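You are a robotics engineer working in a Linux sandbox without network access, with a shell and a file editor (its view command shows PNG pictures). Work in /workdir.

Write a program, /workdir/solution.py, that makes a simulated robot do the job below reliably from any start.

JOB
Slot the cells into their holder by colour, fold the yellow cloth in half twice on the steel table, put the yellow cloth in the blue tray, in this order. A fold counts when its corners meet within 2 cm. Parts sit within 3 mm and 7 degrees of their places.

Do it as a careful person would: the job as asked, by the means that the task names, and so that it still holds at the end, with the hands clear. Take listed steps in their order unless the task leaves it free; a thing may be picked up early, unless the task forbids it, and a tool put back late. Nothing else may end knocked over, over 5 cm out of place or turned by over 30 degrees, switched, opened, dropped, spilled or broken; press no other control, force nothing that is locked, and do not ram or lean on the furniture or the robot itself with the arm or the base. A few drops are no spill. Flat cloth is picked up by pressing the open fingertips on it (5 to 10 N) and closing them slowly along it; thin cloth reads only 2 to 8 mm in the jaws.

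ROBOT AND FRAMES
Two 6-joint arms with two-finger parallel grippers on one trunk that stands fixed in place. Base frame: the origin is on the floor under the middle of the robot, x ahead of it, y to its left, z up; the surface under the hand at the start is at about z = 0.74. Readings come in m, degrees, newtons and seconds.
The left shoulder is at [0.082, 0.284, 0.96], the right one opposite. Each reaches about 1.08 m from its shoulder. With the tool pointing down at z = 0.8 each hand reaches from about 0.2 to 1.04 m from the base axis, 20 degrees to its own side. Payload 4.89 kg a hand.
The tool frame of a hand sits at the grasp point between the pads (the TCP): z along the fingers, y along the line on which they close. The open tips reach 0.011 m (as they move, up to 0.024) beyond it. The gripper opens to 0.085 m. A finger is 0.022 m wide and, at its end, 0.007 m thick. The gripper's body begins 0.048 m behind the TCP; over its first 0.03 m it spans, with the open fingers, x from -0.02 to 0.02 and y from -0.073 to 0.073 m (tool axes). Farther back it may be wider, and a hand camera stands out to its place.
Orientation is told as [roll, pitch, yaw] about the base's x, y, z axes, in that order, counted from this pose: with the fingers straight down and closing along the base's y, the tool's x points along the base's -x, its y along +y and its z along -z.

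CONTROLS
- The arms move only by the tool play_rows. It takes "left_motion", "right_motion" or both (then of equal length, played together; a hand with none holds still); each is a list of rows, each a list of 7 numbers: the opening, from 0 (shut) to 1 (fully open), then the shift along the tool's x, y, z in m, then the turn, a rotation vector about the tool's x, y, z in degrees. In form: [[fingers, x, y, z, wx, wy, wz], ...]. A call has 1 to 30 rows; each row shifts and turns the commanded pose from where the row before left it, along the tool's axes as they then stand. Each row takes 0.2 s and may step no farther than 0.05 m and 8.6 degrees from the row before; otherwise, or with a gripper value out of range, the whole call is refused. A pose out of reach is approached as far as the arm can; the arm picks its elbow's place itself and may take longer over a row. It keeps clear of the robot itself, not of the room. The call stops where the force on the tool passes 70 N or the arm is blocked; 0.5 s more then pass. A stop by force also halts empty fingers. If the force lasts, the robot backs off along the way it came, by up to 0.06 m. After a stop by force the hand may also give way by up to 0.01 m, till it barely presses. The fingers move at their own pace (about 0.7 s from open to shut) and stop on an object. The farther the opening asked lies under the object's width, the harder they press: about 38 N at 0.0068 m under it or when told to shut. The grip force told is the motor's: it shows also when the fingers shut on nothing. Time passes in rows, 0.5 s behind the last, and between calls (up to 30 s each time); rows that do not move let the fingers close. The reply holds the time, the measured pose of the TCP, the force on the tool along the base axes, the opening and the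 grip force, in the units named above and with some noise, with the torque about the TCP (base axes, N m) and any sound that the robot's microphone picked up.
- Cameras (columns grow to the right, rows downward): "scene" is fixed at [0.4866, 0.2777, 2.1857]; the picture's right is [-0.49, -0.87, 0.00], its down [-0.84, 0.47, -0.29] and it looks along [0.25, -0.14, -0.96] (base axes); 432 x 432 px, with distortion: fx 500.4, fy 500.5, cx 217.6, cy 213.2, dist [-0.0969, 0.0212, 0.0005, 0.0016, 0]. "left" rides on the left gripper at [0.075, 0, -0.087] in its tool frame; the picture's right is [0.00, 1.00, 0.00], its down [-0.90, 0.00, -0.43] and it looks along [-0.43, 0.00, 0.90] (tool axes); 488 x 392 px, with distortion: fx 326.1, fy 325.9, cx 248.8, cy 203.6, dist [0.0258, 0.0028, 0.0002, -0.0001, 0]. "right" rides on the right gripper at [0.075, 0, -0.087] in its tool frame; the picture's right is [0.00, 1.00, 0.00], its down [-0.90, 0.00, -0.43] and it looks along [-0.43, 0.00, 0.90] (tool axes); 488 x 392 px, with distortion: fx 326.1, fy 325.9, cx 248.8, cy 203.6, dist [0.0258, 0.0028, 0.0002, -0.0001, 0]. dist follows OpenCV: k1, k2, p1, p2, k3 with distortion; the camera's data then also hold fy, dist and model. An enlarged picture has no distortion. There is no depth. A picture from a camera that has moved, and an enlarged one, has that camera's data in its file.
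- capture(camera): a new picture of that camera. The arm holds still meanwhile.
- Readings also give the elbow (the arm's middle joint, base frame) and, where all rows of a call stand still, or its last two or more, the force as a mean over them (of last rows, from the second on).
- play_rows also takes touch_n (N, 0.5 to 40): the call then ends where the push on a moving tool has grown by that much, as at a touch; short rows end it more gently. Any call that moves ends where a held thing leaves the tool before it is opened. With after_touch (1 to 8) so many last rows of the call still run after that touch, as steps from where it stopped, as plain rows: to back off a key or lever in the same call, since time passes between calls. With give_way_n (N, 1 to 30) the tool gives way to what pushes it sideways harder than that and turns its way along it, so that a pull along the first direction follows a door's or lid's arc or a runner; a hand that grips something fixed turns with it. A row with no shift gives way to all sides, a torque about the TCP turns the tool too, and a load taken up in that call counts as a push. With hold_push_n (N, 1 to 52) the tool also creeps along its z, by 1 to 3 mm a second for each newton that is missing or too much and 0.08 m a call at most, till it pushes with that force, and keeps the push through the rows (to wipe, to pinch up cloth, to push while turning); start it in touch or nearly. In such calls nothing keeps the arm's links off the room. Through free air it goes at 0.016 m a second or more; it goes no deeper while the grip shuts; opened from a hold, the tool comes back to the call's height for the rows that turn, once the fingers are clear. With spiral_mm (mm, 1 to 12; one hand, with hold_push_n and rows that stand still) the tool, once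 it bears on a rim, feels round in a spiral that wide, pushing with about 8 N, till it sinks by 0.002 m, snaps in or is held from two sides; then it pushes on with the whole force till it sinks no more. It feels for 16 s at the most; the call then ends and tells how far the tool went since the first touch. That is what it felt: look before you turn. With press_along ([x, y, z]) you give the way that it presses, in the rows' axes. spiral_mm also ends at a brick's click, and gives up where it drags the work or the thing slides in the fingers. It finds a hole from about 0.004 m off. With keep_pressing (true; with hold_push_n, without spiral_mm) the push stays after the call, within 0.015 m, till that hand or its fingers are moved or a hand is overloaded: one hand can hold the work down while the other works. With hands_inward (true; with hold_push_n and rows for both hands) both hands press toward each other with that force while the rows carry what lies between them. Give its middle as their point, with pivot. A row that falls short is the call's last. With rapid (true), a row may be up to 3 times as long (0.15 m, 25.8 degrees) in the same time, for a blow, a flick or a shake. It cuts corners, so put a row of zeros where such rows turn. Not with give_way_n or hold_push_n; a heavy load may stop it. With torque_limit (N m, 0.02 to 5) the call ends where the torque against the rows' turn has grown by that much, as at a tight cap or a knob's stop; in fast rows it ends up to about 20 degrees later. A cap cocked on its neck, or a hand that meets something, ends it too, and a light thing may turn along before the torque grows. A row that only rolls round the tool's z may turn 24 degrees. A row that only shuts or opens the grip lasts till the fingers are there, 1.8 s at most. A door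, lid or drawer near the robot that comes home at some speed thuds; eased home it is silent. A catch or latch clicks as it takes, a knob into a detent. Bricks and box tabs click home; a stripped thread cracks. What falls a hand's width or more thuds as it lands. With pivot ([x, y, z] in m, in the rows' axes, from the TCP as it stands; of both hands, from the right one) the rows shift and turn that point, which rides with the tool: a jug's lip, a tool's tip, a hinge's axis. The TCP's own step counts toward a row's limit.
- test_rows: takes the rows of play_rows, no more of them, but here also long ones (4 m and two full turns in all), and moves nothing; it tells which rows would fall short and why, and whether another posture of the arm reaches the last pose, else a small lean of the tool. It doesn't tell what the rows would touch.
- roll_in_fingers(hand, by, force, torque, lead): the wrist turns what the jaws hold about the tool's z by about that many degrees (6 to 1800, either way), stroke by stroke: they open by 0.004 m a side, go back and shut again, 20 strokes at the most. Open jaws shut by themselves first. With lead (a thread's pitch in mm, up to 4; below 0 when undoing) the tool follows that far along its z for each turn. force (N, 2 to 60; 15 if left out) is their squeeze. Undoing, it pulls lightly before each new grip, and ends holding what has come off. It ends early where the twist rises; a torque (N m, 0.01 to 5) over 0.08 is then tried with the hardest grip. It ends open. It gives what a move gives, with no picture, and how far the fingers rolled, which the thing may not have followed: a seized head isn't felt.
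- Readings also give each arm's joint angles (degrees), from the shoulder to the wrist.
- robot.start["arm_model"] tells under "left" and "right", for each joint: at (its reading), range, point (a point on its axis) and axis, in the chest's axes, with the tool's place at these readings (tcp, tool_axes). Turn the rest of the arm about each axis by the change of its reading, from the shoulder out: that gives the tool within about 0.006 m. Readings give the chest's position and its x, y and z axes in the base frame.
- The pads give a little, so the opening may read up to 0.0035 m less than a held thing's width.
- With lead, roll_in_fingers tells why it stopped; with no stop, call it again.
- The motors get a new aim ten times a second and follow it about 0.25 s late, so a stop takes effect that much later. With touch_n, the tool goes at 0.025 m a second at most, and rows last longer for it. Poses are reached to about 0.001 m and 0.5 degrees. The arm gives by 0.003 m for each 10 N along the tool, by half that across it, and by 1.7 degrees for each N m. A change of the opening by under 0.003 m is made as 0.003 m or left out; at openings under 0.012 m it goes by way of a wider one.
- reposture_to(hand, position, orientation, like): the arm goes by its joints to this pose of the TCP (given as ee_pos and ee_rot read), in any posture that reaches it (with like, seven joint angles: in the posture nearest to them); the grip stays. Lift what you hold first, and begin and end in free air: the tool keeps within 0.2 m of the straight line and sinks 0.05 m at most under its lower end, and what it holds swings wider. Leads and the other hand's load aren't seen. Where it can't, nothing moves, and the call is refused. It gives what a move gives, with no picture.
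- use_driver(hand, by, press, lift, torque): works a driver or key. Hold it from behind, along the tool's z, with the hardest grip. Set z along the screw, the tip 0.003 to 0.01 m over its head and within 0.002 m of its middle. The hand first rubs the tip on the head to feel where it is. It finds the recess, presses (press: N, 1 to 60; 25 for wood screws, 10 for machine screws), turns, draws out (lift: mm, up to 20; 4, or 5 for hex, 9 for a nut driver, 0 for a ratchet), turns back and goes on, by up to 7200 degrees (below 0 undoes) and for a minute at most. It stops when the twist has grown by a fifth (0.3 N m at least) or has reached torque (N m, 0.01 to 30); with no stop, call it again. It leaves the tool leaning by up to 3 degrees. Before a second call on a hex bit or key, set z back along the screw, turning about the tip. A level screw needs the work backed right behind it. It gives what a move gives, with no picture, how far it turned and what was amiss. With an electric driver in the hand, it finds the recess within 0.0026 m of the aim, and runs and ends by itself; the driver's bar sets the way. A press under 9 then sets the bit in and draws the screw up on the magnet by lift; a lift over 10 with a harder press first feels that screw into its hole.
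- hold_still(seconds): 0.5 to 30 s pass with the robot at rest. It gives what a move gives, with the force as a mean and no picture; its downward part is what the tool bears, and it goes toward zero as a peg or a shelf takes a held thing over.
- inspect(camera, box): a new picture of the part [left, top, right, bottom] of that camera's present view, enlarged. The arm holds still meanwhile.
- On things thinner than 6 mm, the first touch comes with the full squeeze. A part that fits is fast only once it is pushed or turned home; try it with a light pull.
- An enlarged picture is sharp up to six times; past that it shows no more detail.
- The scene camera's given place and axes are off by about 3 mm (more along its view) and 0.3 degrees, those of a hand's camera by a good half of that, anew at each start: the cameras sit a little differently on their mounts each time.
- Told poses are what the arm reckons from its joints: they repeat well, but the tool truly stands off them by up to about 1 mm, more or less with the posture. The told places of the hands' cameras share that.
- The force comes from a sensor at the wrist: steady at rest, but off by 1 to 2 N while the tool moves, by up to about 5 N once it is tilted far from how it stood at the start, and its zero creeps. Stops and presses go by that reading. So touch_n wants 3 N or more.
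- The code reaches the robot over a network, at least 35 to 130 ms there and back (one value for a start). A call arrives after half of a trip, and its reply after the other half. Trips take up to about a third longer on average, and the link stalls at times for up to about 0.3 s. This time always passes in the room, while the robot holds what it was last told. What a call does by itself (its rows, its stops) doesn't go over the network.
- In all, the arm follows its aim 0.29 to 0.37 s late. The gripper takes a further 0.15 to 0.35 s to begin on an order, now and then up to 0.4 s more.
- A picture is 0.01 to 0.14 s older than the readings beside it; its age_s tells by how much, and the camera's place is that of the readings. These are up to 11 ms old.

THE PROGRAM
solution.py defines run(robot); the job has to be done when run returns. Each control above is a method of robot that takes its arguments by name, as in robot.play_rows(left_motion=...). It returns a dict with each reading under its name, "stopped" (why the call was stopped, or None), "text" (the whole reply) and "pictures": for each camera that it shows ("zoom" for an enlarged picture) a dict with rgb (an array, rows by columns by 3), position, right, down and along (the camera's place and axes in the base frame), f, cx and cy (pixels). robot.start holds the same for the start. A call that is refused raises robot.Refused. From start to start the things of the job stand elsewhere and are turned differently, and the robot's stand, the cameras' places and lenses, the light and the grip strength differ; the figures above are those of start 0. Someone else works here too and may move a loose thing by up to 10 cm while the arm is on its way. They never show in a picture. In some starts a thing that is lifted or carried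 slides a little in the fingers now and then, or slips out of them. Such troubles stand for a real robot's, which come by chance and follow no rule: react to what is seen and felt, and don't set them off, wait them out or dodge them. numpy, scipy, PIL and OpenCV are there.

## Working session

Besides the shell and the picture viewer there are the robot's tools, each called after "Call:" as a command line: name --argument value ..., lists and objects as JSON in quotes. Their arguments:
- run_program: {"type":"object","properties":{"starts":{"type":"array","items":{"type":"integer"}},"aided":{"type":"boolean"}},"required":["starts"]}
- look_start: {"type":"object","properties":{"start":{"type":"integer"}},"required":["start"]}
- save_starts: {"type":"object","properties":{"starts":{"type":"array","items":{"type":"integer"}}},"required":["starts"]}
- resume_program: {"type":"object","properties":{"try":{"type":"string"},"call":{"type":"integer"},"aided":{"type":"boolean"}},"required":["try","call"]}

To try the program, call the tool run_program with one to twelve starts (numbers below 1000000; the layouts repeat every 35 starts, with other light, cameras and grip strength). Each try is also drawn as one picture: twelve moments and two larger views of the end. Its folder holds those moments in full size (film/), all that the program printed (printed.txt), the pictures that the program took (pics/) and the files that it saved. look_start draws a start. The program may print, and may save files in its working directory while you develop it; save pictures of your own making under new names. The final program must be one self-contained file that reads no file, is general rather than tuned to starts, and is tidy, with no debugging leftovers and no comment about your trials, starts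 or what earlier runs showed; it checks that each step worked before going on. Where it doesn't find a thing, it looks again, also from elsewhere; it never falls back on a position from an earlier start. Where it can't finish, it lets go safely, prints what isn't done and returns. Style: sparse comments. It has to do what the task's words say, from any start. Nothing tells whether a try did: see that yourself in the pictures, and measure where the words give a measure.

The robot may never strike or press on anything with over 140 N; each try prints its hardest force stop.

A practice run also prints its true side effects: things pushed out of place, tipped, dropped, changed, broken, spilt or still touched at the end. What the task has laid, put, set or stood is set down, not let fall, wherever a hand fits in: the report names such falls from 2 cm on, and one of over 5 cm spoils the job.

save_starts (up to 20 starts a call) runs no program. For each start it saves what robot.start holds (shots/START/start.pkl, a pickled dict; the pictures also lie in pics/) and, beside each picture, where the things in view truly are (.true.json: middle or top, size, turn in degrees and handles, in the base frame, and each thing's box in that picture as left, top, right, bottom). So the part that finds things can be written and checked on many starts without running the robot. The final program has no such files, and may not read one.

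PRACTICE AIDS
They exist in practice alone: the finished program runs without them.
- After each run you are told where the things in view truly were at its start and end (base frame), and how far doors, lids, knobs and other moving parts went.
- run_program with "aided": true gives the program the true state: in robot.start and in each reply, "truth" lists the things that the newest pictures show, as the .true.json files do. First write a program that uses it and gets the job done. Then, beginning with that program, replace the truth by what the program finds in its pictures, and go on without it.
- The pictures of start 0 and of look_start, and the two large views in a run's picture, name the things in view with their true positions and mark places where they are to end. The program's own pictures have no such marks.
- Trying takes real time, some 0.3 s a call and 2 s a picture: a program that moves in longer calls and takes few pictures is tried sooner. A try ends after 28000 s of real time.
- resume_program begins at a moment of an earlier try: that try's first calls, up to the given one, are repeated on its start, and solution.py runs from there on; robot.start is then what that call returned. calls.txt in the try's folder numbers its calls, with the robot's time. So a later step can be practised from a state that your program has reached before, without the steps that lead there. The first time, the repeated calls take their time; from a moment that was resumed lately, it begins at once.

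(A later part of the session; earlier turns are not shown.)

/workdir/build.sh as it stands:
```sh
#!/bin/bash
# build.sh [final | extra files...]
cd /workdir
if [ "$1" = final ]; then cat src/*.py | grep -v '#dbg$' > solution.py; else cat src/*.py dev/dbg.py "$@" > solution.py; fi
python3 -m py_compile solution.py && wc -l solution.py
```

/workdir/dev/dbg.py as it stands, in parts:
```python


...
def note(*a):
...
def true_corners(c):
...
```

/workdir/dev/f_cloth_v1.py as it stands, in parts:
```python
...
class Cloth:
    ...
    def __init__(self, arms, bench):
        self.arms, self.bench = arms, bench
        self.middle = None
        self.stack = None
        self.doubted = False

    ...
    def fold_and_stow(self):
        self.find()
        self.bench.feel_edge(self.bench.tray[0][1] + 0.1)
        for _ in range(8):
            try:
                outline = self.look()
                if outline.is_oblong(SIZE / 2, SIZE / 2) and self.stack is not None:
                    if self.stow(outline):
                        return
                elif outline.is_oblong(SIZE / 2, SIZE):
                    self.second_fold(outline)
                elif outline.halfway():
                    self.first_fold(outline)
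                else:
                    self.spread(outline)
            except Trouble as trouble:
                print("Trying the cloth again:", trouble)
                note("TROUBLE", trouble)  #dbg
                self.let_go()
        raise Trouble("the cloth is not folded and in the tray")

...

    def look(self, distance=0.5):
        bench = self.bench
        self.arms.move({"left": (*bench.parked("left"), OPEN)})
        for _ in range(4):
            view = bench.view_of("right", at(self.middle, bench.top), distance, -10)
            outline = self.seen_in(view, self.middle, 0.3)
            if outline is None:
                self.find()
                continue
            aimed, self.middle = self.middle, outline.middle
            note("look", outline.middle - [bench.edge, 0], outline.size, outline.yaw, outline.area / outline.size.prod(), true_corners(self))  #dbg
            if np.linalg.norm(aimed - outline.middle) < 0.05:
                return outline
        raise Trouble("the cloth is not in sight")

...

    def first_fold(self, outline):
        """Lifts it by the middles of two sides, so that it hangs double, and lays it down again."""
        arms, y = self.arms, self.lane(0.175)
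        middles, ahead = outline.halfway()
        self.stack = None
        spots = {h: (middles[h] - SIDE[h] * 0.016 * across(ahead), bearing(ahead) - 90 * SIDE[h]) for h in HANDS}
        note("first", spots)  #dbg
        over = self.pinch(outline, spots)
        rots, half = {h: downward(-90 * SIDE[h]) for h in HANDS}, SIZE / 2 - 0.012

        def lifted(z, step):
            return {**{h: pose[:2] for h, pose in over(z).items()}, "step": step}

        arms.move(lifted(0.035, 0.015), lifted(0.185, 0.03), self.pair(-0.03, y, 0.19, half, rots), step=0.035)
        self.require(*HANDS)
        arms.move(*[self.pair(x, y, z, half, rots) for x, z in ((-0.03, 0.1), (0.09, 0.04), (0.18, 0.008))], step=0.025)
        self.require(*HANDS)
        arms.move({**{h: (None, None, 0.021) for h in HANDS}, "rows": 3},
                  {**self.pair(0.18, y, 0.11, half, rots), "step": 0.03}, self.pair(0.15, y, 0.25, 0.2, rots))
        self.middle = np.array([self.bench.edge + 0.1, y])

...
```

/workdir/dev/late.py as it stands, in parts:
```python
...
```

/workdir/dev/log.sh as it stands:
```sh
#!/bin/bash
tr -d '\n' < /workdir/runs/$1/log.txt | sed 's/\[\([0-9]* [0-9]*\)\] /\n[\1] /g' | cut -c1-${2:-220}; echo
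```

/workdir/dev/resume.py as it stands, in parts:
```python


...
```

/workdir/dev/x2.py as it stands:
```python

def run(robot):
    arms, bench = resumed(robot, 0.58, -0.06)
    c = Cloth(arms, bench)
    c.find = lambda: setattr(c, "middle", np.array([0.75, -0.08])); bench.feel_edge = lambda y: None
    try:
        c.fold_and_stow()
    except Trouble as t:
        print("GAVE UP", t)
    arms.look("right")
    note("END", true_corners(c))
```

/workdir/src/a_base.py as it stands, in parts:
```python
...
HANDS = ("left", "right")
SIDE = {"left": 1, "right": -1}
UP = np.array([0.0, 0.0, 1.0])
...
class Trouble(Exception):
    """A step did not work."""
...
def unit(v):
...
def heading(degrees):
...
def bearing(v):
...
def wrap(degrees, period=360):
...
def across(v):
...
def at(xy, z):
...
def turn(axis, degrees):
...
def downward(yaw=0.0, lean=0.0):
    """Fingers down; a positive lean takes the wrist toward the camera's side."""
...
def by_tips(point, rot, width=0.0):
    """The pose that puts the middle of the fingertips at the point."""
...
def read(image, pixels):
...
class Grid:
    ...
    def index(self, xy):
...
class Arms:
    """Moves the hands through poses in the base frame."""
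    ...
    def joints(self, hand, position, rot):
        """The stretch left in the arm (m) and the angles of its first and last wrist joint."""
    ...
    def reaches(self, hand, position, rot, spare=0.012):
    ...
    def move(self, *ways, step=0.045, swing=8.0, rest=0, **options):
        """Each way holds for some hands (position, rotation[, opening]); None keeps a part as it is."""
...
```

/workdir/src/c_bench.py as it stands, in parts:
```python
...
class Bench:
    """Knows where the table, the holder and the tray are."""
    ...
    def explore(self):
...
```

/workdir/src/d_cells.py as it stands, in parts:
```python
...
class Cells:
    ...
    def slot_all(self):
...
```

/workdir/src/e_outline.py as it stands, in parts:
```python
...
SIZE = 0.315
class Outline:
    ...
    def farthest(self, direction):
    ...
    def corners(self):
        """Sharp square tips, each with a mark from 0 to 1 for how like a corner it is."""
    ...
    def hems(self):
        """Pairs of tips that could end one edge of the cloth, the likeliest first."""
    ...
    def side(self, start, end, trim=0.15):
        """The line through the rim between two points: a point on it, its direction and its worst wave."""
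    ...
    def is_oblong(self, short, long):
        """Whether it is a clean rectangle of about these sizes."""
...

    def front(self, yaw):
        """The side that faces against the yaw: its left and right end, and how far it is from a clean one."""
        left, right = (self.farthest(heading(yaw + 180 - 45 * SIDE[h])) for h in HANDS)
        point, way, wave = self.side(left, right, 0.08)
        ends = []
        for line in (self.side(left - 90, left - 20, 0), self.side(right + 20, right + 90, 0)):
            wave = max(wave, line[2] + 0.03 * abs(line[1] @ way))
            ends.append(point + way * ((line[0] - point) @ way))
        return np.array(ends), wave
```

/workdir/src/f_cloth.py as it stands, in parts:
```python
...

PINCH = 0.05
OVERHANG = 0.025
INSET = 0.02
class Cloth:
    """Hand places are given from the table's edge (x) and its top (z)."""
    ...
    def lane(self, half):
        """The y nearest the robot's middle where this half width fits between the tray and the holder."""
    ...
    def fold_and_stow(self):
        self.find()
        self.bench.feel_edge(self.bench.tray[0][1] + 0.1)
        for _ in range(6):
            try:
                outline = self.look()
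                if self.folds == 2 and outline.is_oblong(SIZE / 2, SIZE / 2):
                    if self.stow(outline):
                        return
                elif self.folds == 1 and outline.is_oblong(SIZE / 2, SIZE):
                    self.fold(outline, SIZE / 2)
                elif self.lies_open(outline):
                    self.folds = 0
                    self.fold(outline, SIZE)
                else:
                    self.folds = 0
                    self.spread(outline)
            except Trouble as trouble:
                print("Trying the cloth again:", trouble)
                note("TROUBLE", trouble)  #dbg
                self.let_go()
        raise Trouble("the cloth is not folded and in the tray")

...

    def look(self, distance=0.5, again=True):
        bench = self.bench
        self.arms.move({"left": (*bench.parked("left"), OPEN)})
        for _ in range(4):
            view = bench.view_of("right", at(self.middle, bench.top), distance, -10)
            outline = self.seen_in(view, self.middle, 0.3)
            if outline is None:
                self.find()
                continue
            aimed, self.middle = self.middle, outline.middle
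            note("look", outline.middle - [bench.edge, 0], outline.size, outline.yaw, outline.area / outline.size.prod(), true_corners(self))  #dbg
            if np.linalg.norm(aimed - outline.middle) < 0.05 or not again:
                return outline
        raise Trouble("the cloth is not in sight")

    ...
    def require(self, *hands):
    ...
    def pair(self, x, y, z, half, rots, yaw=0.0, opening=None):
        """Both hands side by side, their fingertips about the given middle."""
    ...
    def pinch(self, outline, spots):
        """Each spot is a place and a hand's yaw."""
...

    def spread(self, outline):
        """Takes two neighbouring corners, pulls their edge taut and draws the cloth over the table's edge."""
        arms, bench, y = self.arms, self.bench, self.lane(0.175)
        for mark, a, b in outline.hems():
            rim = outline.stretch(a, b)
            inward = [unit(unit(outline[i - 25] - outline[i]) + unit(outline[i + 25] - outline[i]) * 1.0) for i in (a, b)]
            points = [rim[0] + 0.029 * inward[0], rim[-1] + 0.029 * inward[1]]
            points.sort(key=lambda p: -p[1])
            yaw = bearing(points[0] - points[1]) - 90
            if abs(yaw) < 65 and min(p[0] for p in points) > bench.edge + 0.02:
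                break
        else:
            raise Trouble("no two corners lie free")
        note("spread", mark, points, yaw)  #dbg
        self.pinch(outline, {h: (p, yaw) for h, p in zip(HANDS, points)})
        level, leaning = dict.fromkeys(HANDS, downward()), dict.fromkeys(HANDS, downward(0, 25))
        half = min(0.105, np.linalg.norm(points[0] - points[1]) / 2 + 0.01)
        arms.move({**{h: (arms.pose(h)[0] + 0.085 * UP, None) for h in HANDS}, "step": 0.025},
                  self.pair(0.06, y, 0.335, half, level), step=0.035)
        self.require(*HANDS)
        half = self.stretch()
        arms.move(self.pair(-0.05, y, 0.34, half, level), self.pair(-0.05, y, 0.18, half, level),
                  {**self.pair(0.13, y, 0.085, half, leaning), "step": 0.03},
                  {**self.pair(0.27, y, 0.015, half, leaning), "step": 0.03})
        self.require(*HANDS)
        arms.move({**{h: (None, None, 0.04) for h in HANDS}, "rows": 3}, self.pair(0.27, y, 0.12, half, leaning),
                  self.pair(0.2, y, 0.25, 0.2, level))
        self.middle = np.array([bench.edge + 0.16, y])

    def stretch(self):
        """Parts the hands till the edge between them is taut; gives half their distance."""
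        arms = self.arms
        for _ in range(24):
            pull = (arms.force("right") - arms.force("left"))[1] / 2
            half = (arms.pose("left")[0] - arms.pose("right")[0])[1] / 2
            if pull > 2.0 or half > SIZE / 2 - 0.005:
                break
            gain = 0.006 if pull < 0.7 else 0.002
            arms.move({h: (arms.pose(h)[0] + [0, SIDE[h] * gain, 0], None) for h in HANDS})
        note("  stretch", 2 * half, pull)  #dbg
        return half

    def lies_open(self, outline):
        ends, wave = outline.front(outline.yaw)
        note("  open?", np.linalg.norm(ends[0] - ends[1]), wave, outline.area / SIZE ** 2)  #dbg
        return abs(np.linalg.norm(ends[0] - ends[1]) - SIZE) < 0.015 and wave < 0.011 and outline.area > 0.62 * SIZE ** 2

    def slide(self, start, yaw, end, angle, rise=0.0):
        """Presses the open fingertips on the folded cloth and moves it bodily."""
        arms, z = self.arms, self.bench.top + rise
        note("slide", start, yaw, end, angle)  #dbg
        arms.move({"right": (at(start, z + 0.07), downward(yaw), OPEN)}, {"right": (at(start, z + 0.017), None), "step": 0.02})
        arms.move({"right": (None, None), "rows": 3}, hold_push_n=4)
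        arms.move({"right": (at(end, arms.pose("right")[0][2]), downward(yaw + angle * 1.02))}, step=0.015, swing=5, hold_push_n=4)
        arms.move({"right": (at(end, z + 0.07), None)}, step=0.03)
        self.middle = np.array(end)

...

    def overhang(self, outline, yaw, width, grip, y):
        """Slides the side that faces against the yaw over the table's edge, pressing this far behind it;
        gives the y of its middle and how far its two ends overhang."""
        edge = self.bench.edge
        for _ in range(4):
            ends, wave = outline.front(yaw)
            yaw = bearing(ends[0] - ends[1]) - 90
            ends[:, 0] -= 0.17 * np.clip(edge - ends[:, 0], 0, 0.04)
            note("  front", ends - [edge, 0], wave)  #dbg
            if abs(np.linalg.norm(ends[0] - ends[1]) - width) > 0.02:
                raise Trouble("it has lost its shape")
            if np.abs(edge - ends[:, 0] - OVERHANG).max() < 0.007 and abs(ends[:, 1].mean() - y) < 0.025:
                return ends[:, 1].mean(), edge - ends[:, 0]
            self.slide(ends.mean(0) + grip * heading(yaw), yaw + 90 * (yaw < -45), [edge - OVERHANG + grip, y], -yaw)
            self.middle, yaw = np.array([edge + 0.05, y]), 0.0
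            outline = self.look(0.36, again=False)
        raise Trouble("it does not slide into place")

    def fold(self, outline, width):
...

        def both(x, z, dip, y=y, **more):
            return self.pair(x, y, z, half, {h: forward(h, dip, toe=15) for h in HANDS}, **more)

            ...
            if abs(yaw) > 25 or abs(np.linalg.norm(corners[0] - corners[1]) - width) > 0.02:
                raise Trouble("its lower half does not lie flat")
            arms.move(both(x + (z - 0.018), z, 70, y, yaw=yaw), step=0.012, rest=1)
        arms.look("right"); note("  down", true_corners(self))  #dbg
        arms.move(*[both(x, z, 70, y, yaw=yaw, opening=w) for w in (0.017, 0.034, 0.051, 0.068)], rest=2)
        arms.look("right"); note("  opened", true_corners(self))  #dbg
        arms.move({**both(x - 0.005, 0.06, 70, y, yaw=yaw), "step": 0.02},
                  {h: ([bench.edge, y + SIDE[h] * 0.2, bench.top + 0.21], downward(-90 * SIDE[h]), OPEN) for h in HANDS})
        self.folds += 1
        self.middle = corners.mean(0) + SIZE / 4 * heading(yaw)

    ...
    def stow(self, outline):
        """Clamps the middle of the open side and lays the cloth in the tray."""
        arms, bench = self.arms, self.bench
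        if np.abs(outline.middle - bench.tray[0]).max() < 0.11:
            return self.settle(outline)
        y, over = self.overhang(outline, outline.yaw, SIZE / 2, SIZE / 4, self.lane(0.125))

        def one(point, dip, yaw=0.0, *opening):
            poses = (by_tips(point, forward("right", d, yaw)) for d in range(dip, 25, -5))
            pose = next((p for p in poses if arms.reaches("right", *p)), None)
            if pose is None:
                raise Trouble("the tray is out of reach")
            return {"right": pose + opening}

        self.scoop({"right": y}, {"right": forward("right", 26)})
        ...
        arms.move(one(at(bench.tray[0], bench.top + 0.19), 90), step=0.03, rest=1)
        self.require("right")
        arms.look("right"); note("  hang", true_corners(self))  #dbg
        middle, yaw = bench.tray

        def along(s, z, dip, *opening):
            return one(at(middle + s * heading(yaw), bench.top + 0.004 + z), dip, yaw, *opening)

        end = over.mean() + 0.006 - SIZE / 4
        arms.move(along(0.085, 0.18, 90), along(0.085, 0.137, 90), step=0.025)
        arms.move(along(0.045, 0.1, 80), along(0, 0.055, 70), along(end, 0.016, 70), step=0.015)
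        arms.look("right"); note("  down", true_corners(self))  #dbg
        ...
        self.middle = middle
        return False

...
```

View /workdir/view/a.png

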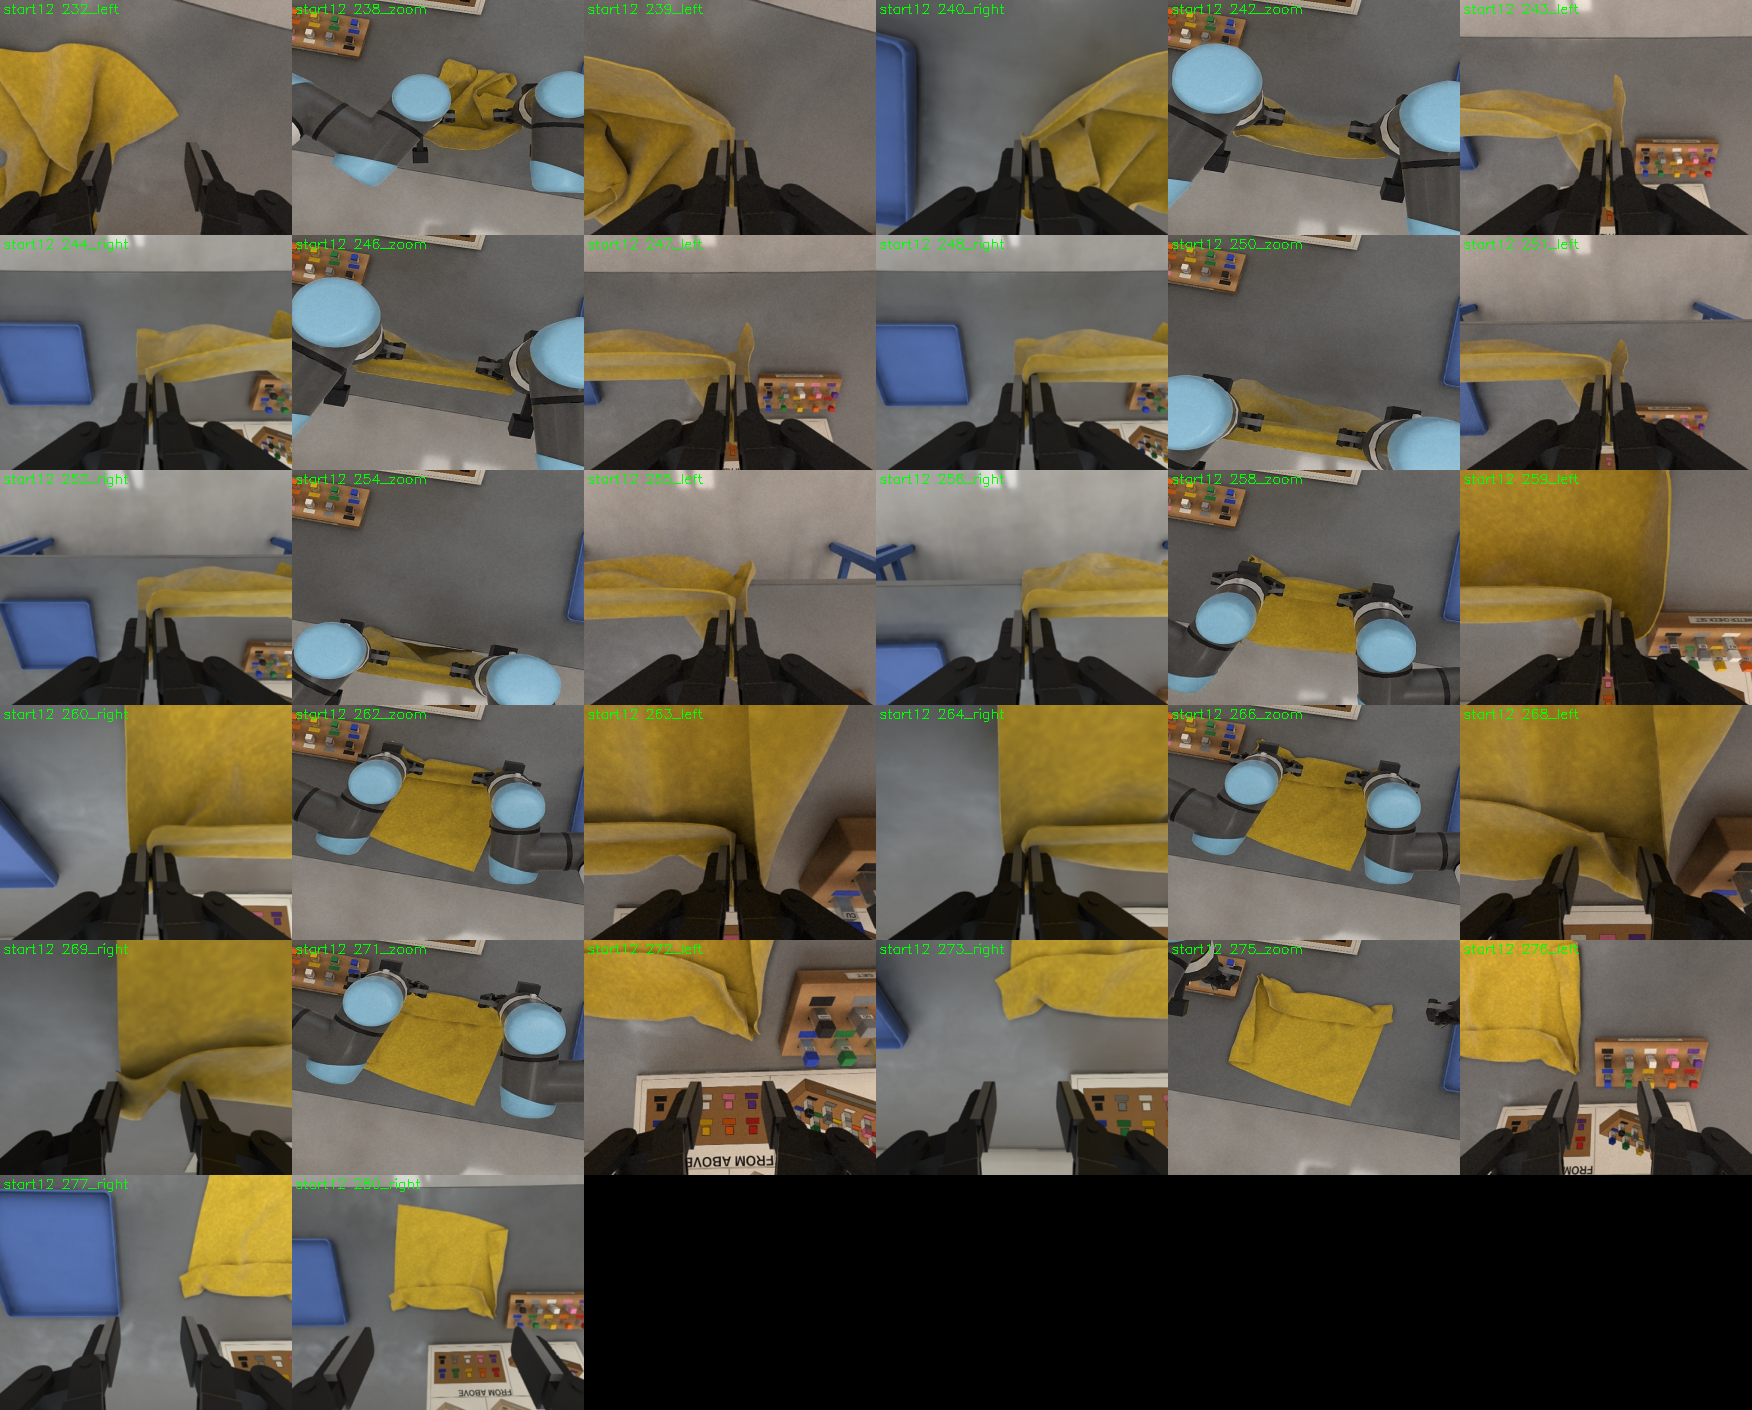

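```bash
cd /workdir && python3 - <<'E'
p='src/f_cloth.py'; s=open(p).read()
def between(a,b,new):
    global s
    i=s.index(a); j=s.index(b,i); s=s[:i]+new+s[j:]
s=s.replace("PINCH = 0.05\n","PINCH = 0.045\n")
between("    def spread(self","    def stretch(self",'''    def corner_grip(self, outline, index, hand):
        """A pinch along the corner's bisector, and the yaw that then puts the jaws in the plane of the hanging cloth."""
        tip, s = outline[index], SIDE[hand]
        inward = unit(unit(outline[index - 25] - tip) + unit(outline[index + 25] - tip))
        point = tip + (PINCH / 2 + 0.002) * inward
        for final in (-90 * s, 90 * s):
            yaw = final + wrap(bearing(inward) + 45 * s) - 45 * s
            pose = by_tips(at(point, self.bench.top), downward(yaw))
            if abs(yaw) < 190 and self.arms.reaches(hand, *pose, spare=0.003) and abs(self.arms.joints(hand, *pose)[2] - self.arms.joints(hand, pose[0], downward(final))[2]) < 170:
                return point, yaw, final
        return None

    def spread(self, outline):
        """Takes two neighbouring corners, pulls their edge taut and draws the cloth over the table's edge."""
        arms, bench, y = self.arms, self.bench, self.lane(0.175)
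        for mark, a, b in outline.hems():
            grips = {h: self.corner_grip(outline, i, h) for h, i in zip(HANDS, (a, b))}
            if all(grips.values()) and abs(bearing(outline[a] - outline[b]) - 90) < 65:
                break
        else:
            raise Trouble("no two corners lie free")
        note("spread", mark, grips)  #dbg
        self.pinch(outline, {h: grip[:2] for h, grip in grips.items()})
        level = {h: downward(grip[2]) for h, grip in grips.items()}
        leaning = {h: turn("y", -20) @ rot for h, rot in level.items()}
        half = min(0.11, np.linalg.norm(grips["left"][0] - grips["right"][0]) / 2 + 0.015)
        arms.move({**{h: (arms.pose(h)[0] + 0.06 * UP, None) for h in HANDS}, "step": 0.02},
                  self.pair(0.06, y, 0.335, half, level), step=0.035)
        self.require(*HANDS)
        half = self.stretch()
        arms.move(self.pair(-0.05, y, 0.34, half, level), self.pair(-0.05, y, 0.18, half, level),
                  {**self.pair(0.13, y, 0.085, half, leaning), "step": 0.03},
                  {**self.pair(0.3, y, 0.018, half, leaning), "step": 0.03})
        self.require(*HANDS)
        arms.move({**{h: (None, None, 0.04) for h in HANDS}, "rows": 3}, self.pair(0.3, y, 0.12, half, leaning),
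                  self.pair(0.2, y, 0.25, 0.2, level))
        self.middle = np.array([bench.edge + 0.16, y])

''')
open(p,'w').write(s)
E
./build.sh dev/resume.py dev/x3.py
```

```text
1388 solution.py
```

Call:
resume_program --try "020_start12" --call 188 --aided true

```text
start 12: the program ran to its end; ended at 361 s after 55 calls; force stops 0; side effects: none; picture: runs/028_start12/film.png
truly, at the start (base frame, m): red reference cell middle [0.848, 0.458, 0.764], turned 156.0 degrees; orange reference cell middle [0.654, 0.31, 0.764], turned 15.0 degrees; yellow reference cell middle [0.773, 0.029, 0.764], turned -69.0 degrees; green reference cell middle [0.609, 0.336, 0.764], turned -179.0 degrees; blue reference cell middle [0.702, 0.152, 0.764], turned 9.0 degrees; purple reference cell middle [0.717, 0.259, 0.764], turned -8.0 degrees; pink reference cell middle [0.742, 0.174, 0.764], turned -180.0 degrees; white reference cell middle [0.783, 0.315, 0.764], turned 4.0 degrees; grey reference cell middle [0.724, 0.063, 0.764], turned 0.0 degrees; black reference cell middle [0.648, 0.179, 0.764], turned 94.0 degrees; yellow cloth middle [0.755, -0.093, 0.758], its own corners [[0.784, -0.052, 0.741], [0.815, -0.165, 0.741], [0.724, -0.21, 0.741], [0.669, 0.032, 0.741]], 34% lying open; steel table top [0.974, -0.06, 0.74], turned -90.0 degrees; cel tray top [0.79, -0.4, 0.744], turned -90.0 degrees; wooden cell holder middle [0.86, 0.25, 0.753], turned -90.0 degrees
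truly, at the end (base frame, m): red reference cell middle [0.89, 0.329, 0.772], turned -90.0 degrees; orange reference cell middle [0.89, 0.289, 0.772], turned -90.0 degrees; yellow reference cell middle [0.89, 0.248, 0.772], turned -90.0 degrees; green reference cell middle [0.889, 0.207, 0.772], turned -91.0 degrees; blue reference cell middle [0.889, 0.168, 0.772], turned -90.0 degrees; purple reference cell middle [0.847, 0.328, 0.772], turned -90.0 degrees; pink reference cell middle [0.847, 0.288, 0.772], turned -90.0 degrees; white reference cell middle [0.847, 0.248, 0.772], turned -90.0 degrees; grey reference cell middle [0.847, 0.208, 0.772], turned -91.0 degrees; black reference cell middle [0.846, 0.169, 0.772], turned -90.0 degrees; yellow cloth middle [0.769, -0.024, 0.742], its own corners [[0.62, 0.136, 0.743], [0.618, -0.178, 0.741], [0.847, -0.165, 0.745], [0.855, 0.099, 0.742]], 86% lying open; steel table top [0.974, -0.06, 0.74], turned -90.0 degrees; cel tray top [0.79, -0.4, 0.744], turned -90.0 degrees
```

```bash
cd /workdir; dev/log.sh 028_start12; python3 dev/late.py view/a.png 8 0.45 028_start12:232
```

```text
[4 317] look [ 0.1619 -0.101 ] [0.248  0.2072] -19.3923 0.6472 TRUE [[214,-52,1],[245,-165,1],[154,-210,1],[99,32,1]]
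[4 317] spread 1.2631 {'left': (array([0.6705, 0.0063]), -175.10309808641108, -90), 'right': (array([ 0.716 , -0.1834]), 16.057682571427677, -90)}
[7 324]   agreed 0.9738
[10 333]   widths [0.0023, 0.002]
[14 334]    at [0.1001 0.0065 0.0822] [ 0.1464 -0.1831  0.0832] 0.0023 0.002 TRUE [[216,-45,1],[245,-164,1],[158,-195,53],[102,13,50]]
[18 338]    at [0.0608 0.0815 0.3592] [ 0.0611 -0.1391  0.3589] 0.0023 0.002 TRUE [[25,127,81],[39,-172,74],[49,-152,325],[54,83,327]]
[18 338]   widths [0.0023, 0.002]
[22 339]    at [0.0601 0.0831 0.3596] [ 0.0601 -0.1403  0.3593] 0.0023 0.002 TRUE [[30,126,80],[59,-173,73],[48,-153,325],[54,85,327]]
[22 339]   stretch 0.2234 2.8
[26 341]    at [-0.0496  0.0825  0.3645] [-0.0493 -0.1406  0.3642] 0.0023 0.002 TRUE [[-35,130,83],[-10,-174,81],[-62,-153,330],[-55,84,332]]
[30 343]    at [-0.0502  0.0833  0.2047] [-0.0509 -0.1407  0.206 ] 0.0023 0.002 TRUE [[-69,127,-76],[-45,-174,-81],[-63,-153,171],[-56,85,172]]
[34 346]    at [0.1213 0.0839 0.1079] [ 0.1216 -0.1414  0.1072] 0.0023 0.002 TRUE [[-23,130,-92],[-13,-176,-92],[120,-153,71],[127,86,74]]
[38 348]    at [0.2913 0.0829 0.0403] [ 0.2918 -0.1409  0.0417] 0.0023 0.002 TRUE [[49,136,3],[49,-178,1],[288,-149,9],[296,85,8]]
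[38 348]   widths [0.0023, 0.002]
[42 350]    at [0.2923 0.0842 0.0407] [ 0.2918 -0.142   0.0413] 0.0406 0.0402 TRUE [[50,136,3],[48,-178,1],[274,-152,6],[285,99,2]]
[46 352]    at [0.2916 0.0824 0.1423] [ 0.2918 -0.141   0.1422] 0.0406 0.0402 TRUE [[50,136,3],[48,-178,1],[277,-165,5],[285,99,2]]
[50 354]    at [0.1999 0.1706 0.2747] [ 0.1999 -0.2295  0.2749] 0.0406 0.0402 TRUE [[50,136,3],[48,-178,1],[277,-165,5],[285,99,2]]
[53 361] look [ 0.1841 -0.0228] [0.2706 0.3178] -0.6636 0.9825 TRUE [[50,136,3],[48,-178,1],[277,-165,5],[285,99,2]]
```

View /workdir/view/a.png

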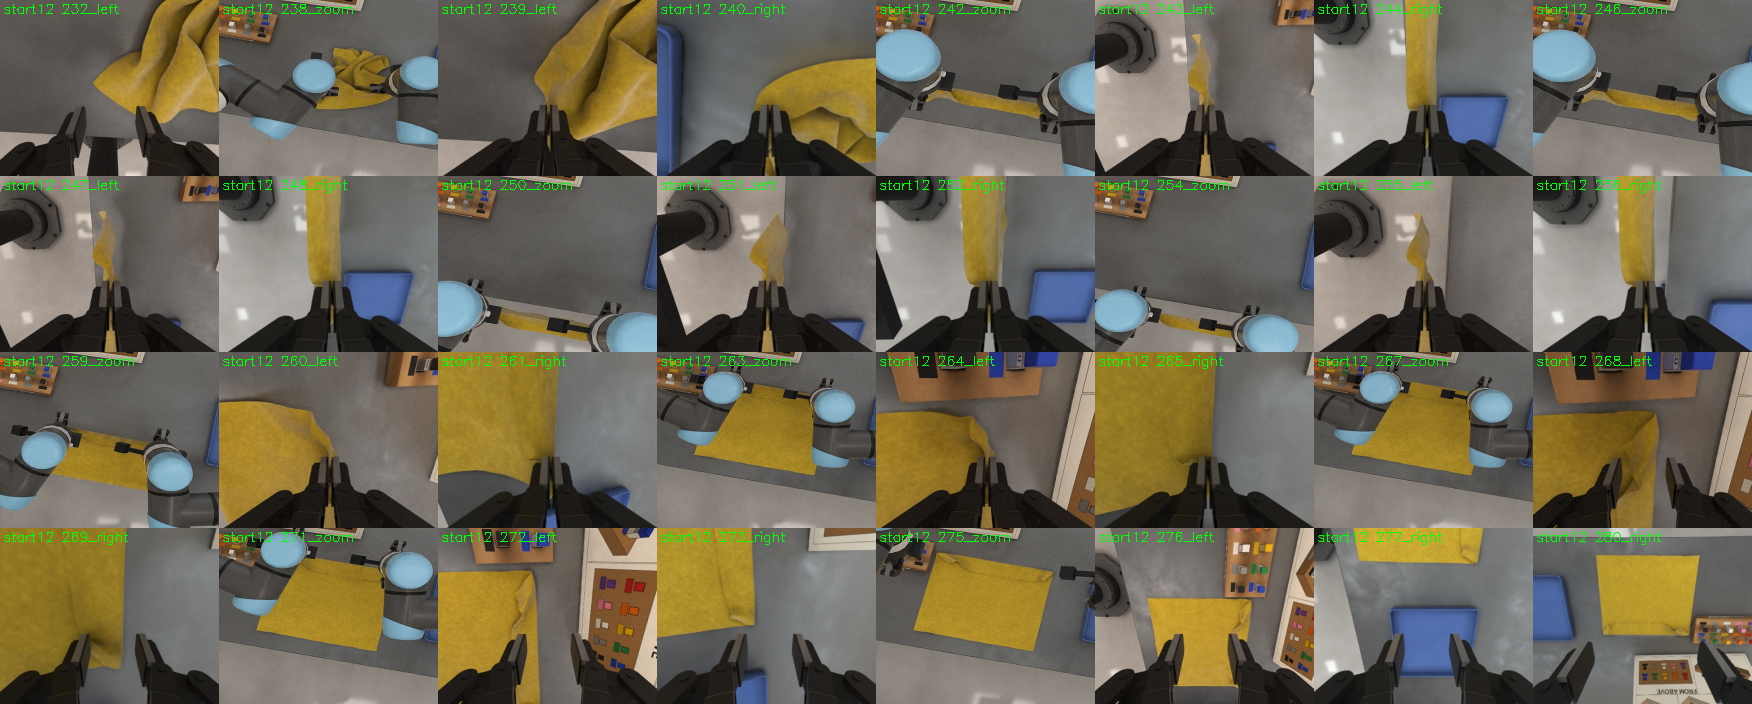

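```bash
cd /workdir && python3 - <<'E'
old=open('dev/e_outline_v1.py').read()
p='src/e_outline.py'; s=open(p).read()
s=s[:s.index("    def front(self")]+'''    def quad(self, yaw):
        """Where its fitted sides cross: near left, near right, far right and far left, as seen along the yaw."""
        tips = [self.farthest(heading(yaw + 135 + 90 * k)) for k in range(4)]
        lines = [self.side(tips[k - 1], tips[k], 0.12) for k in range(4)]
        return np.array([p + u * ((q - p) @ across(v)) / (u @ across(v))
                         for (p, u, _), (q, v, _) in zip(lines, lines[1:] + lines[:1])])

    def halfway(self):
        """If it lies flat to beyond its middle: the middles of the side edges, and the way away from the robot."""
        ends = [self.farthest(heading(self.yaw + 180 - 45 * SIDE[h])) for h in HANDS]
        length = np.linalg.norm(self[ends[0]] - self[ends[1]])
        run = int(650 * SIZE)
        lines = self.side(*ends, 0.04), self.side(ends[0] - run, ends[0], 0.05), self.side(ends[1], ends[1] + run, 0.05)
        ahead = across(lines[0][1])
        square = all(abs(line[1] @ lines[0][1]) < 0.06 for line in lines[1:])
        note("  halfway", length, [round(l[2], 4) for l in lines], [round(l[1] @ lines[0][1], 3) for l in lines[1:]], self.area / SIZE ** 2)  #dbg
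        if abs(length - SIZE) > 0.012 or not square or max(line[2] for line in lines) > 0.005 or self.area < 0.72 * SIZE ** 2:
            return None
        starts = [self[end] + ahead * ((lines[0][0] - self[end]) @ ahead) / 2 for end in ends]
        middles = [p + way * (SIZE / 2 + (start - p) @ ahead) / (way @ ahead) for (p, way, _), start in zip(lines[1:], starts)]
        return dict(zip(HANDS, middles)), ahead
'''
open(p,'w').write(s)

old=open('dev/f_cloth_v1.py').read()
p='src/f_cloth.py'; s=open(p).read()
def between(a,b,new):
    global s
    i=s.index(a); j=s.index(b,i); s=s[:i]+new+s[j:]
first=old[old.index("    def first_fold(self"):old.index("    def slide(self")].replace("        self.stack = None\n","").replace("        self.middle = np.array([self.bench.edge + 0.1, y])","        self.folds, self.middle = 1, np.array([self.bench.edge + 0.11, y])")
between("    def lies_open(self","    def slide(self",first)
between("                elif self.folds == 1 and","            except Trouble as trouble",'''                elif self.folds == 1 and outline.is_oblong(SIZE / 2, SIZE):
                    self.second_fold(outline)
                else:
                    self.folds = 0
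                    (self.first_fold if outline.halfway() else self.spread)(outline)
''')
between("    def overhang(self","        def both(x, z",'''    def overhang(self, outline, yaw, length, y):
        """Slides the side that faces against the yaw over the table's edge; gives the ends of that side."""
        edge = self.bench.edge
        for tries in range(4):
            quad = outline.quad(yaw)
            sides = quad[[3, 2]] - quad[:2]
            yaw = bearing(sides.sum(0))
            if tries == 0 and quad[:, 0].min() > edge:
                length = np.linalg.norm(sides, axis=1)[:, None]
            ends = quad[[3, 2]] - length * heading(yaw)
            note("  ends", ends - [edge, 0], yaw, np.ravel(length))  #dbg
            if np.abs(ends[:, 0] - edge + OVERHANG).max() < 0.005 and abs(ends[:, 1].mean() - y) < 0.025 and abs(yaw) < 2:
                return ends
            half = np.mean(length) / 2
            self.slide(ends.mean(0) + half * heading(yaw), yaw + 90 * (yaw < -45), [edge - OVERHANG + half, y], -yaw)
            outline, yaw = self.look(0.25 + 1.2 * half), 0.0
            if not outline.is_oblong(SIZE / 2, 2 * half):
                raise Trouble("it has lost its shape")
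        raise Trouble("it does not slide into place")

    def second_fold(self, outline):
        """Turns the strip till one end overhangs, clamps that end and lays it back on the other."""
        arms, bench = self.arms, self.bench
        ends = self.overhang(outline, outline.yaw - 90 * (outline.size[1] > outline.size[0]), SIZE, self.lane(0.185))
        y, over, width = ends[:, 1].mean(), bench.edge - ends[:, 0], ends[0, 1] - ends[1, 1]
        half = width / 2 - INSET

''')
s=s.replace("        self.folds += 1\n        self.middle = corners.mean(0) + SIZE / 4 * heading(yaw)","        self.folds, self.middle = 2, corners.mean(0) + SIZE / 4 * heading(yaw)")
s=s.replace("        y, over = self.overhang(outline, outline.yaw, SIZE / 2, SIZE / 4, self.lane(0.125))\n","        x, y = self.overhang(outline, outline.yaw, SIZE / 2, self.lane(0.125)).mean(0)\n").replace("end = over.mean() + 0.006 - SIZE / 4","end = bench.edge - x + 0.006 - SIZE / 4")
s=s.replace("def look(self, distance=0.5, again=True):","def look(self, distance=0.5):").replace(" < 0.05 or not again:"," < 0.05:")
s=s.replace("for _ in range(6):","for _ in range(8):")
open(p,'w').write(s)
E
cat > dev/full.py <<'E'

def run(robot):
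    arms = Arms(robot)
    bench = Bench(arms)
    bench.explore()
    try:
        Cells(arms, bench).slot_all()
    except Trouble as t:
        print("GAVE UP", t)
    note("CELLS DONE")
    cloth = Cloth(arms, bench)
    try:
        cloth.fold_and_stow()
    except Trouble as t:
        print("GAVE UP", t)
    arms.look("right")
    note("END", true_corners(cloth))
E
./build.sh dev/resume.py dev/x2.py
```

```text
1400 solution.py
```

Call:
resume_program --try "020_start12" --call 188 --aided true

```text
start 12: the program ran to its end; ended at 415 s after 40 calls; force stops 0; side effects: none; picture: runs/029_start12/film.png
truly, at the start (base frame, m): red reference cell middle [0.848, 0.458, 0.764], turned 156.0 degrees; orange reference cell middle [0.654, 0.31, 0.764], turned 15.0 degrees; yellow reference cell middle [0.773, 0.029, 0.764], turned -69.0 degrees; green reference cell middle [0.609, 0.336, 0.764], turned -179.0 degrees; blue reference cell middle [0.702, 0.152, 0.764], turned 9.0 degrees; purple reference cell middle [0.717, 0.259, 0.764], turned -8.0 degrees; pink reference cell middle [0.742, 0.174, 0.764], turned -180.0 degrees; white reference cell middle [0.783, 0.315, 0.764], turned 4.0 degrees; grey reference cell middle [0.724, 0.063, 0.764], turned 0.0 degrees; black reference cell middle [0.648, 0.179, 0.764], turned 94.0 degrees; yellow cloth middle [0.755, -0.093, 0.758], its own corners [[0.784, -0.052, 0.741], [0.815, -0.165, 0.741], [0.724, -0.21, 0.741], [0.669, 0.032, 0.741]], 34% lying open; steel table top [0.974, -0.06, 0.74], turned -90.0 degrees; cel tray top [0.79, -0.4, 0.744], turned -90.0 degrees; wooden cell holder middle [0.86, 0.25, 0.753], turned -90.0 degrees
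truly, at the end (base frame, m): red reference cell middle [0.89, 0.329, 0.772], turned -90.0 degrees; orange reference cell middle [0.89, 0.289, 0.772], turned -90.0 degrees; yellow reference cell middle [0.89, 0.248, 0.772], turned -90.0 degrees; green reference cell middle [0.889, 0.207, 0.772], turned -91.0 degrees; blue reference cell middle [0.889, 0.168, 0.772], turned -90.0 degrees; purple reference cell middle [0.847, 0.328, 0.772], turned -90.0 degrees; pink reference cell middle [0.847, 0.288, 0.772], turned -90.0 degrees; white reference cell middle [0.847, 0.248, 0.772], turned -90.0 degrees; grey reference cell middle [0.847, 0.208, 0.772], turned -91.0 degrees; black reference cell middle [0.846, 0.169, 0.772], turned -90.0 degrees; yellow cloth middle [0.704, -0.042, 0.741], its own corners [[0.547, -0.117, 0.735], [0.856, -0.12, 0.741], [0.861, -0.115, 0.741], [0.55, -0.11, 0.734]], 50% lying open; steel table top [0.974, -0.06, 0.74], turned -90.0 degrees; cel tray top [0.79, -0.4, 0.744], turned -90.0 degrees
Trying the cloth again: a hand fell short of its goal
GAVE UP a hand fell short of its goal
```

```bash
cd /workdir; dev/log.sh 029_start12; python3 dev/late.py view/a.png 6 0.6 029_start12:232
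```

```text
[3 316] look [ 0.1618 -0.1009] [0.2476 0.2073] -19.3212 0.6483 TRUE [[214,-52,1],[245,-165,1],[154,-210,1],[99,32,1]]
[3 316]   halfway 0.1809 [0.0217, 0.0229, 0.0356] [-0.319, -0.332] 0.3353
[3 316] spread 1.2529 {'left': (array([0.6707, 0.0064]), -175.80691656294528, -90), 'right': (array([ 0.7167, -0.1834]), 18.20464835083129, -90)}
[5 322]   agreed 0.9762
[8 330]   widths [0.0023, 0.002]
[9 334]   widths [0.0023, 0.002]
[10 335]   stretch 0.2269 5.7
[11 340]   widths [0.0023, 0.002]
[15 352] look [ 0.2033 -0.0184] [0.2696 0.319 ] -3.3015 0.9412 TRUE [[79,147,2],[60,-163,1],[282,-172,5],[284,87,2]]
[15 352]   halfway 0.3095 [0.0017, 0.0015, 0.0017] [-0.001, 0.019] 0.8158
[15 352]   halfway 0.3095 [0.0017, 0.0015, 0.0017] [-0.001, 0.019] 0.8158
[15 352] first {'left': (array([0.8063, 0.1223]), -93.20390721777113), 'right': (array([ 0.7904, -0.1603]), 86.79609278222887)}
[17 356]   agreed 0.9452
[20 364]   widths [0.0023, 0.0023]
[21 368]   widths [0.0023, 0.0023]
[22 372]   widths [0.0023, 0.0023]
[26 382] look [ 0.1183 -0.0324] [0.1605 0.3224] -0.2224 0.9743 TRUE [[40,127,8],[38,-185,1],[43,-190,1],[46,122,5]]
[26 382]   ends [[0.1983 0.1274] [0.0405 0.1286]] -90.4304 [0.3194 0.3182]
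[26 382] slide [ 0.6882 -0.0314] -0.4304 [0.7043956452266142, -0.03899999999999998] 90.4304
[33 396] look [ 0.1392 -0.0394] [0.317 0.16 ] -0.2239 0.9691 TRUE [[-22,-119,-5],[286,-120,1],[291,-115,1],[-19,-110,-6]]
[33 396]   ends [[-0.0234  0.0401] [-0.0271 -0.1171]] -0.2572 [0.3194 0.3182]
[33 396] fold -0.0385 [0.0234 0.0271]
[35 405] TROUBLE a hand fell short of its goal
[38 415] END TRUE [[-23,-117,-5],[286,-120,1],[291,-115,1],[-20,-110,-6]]
```

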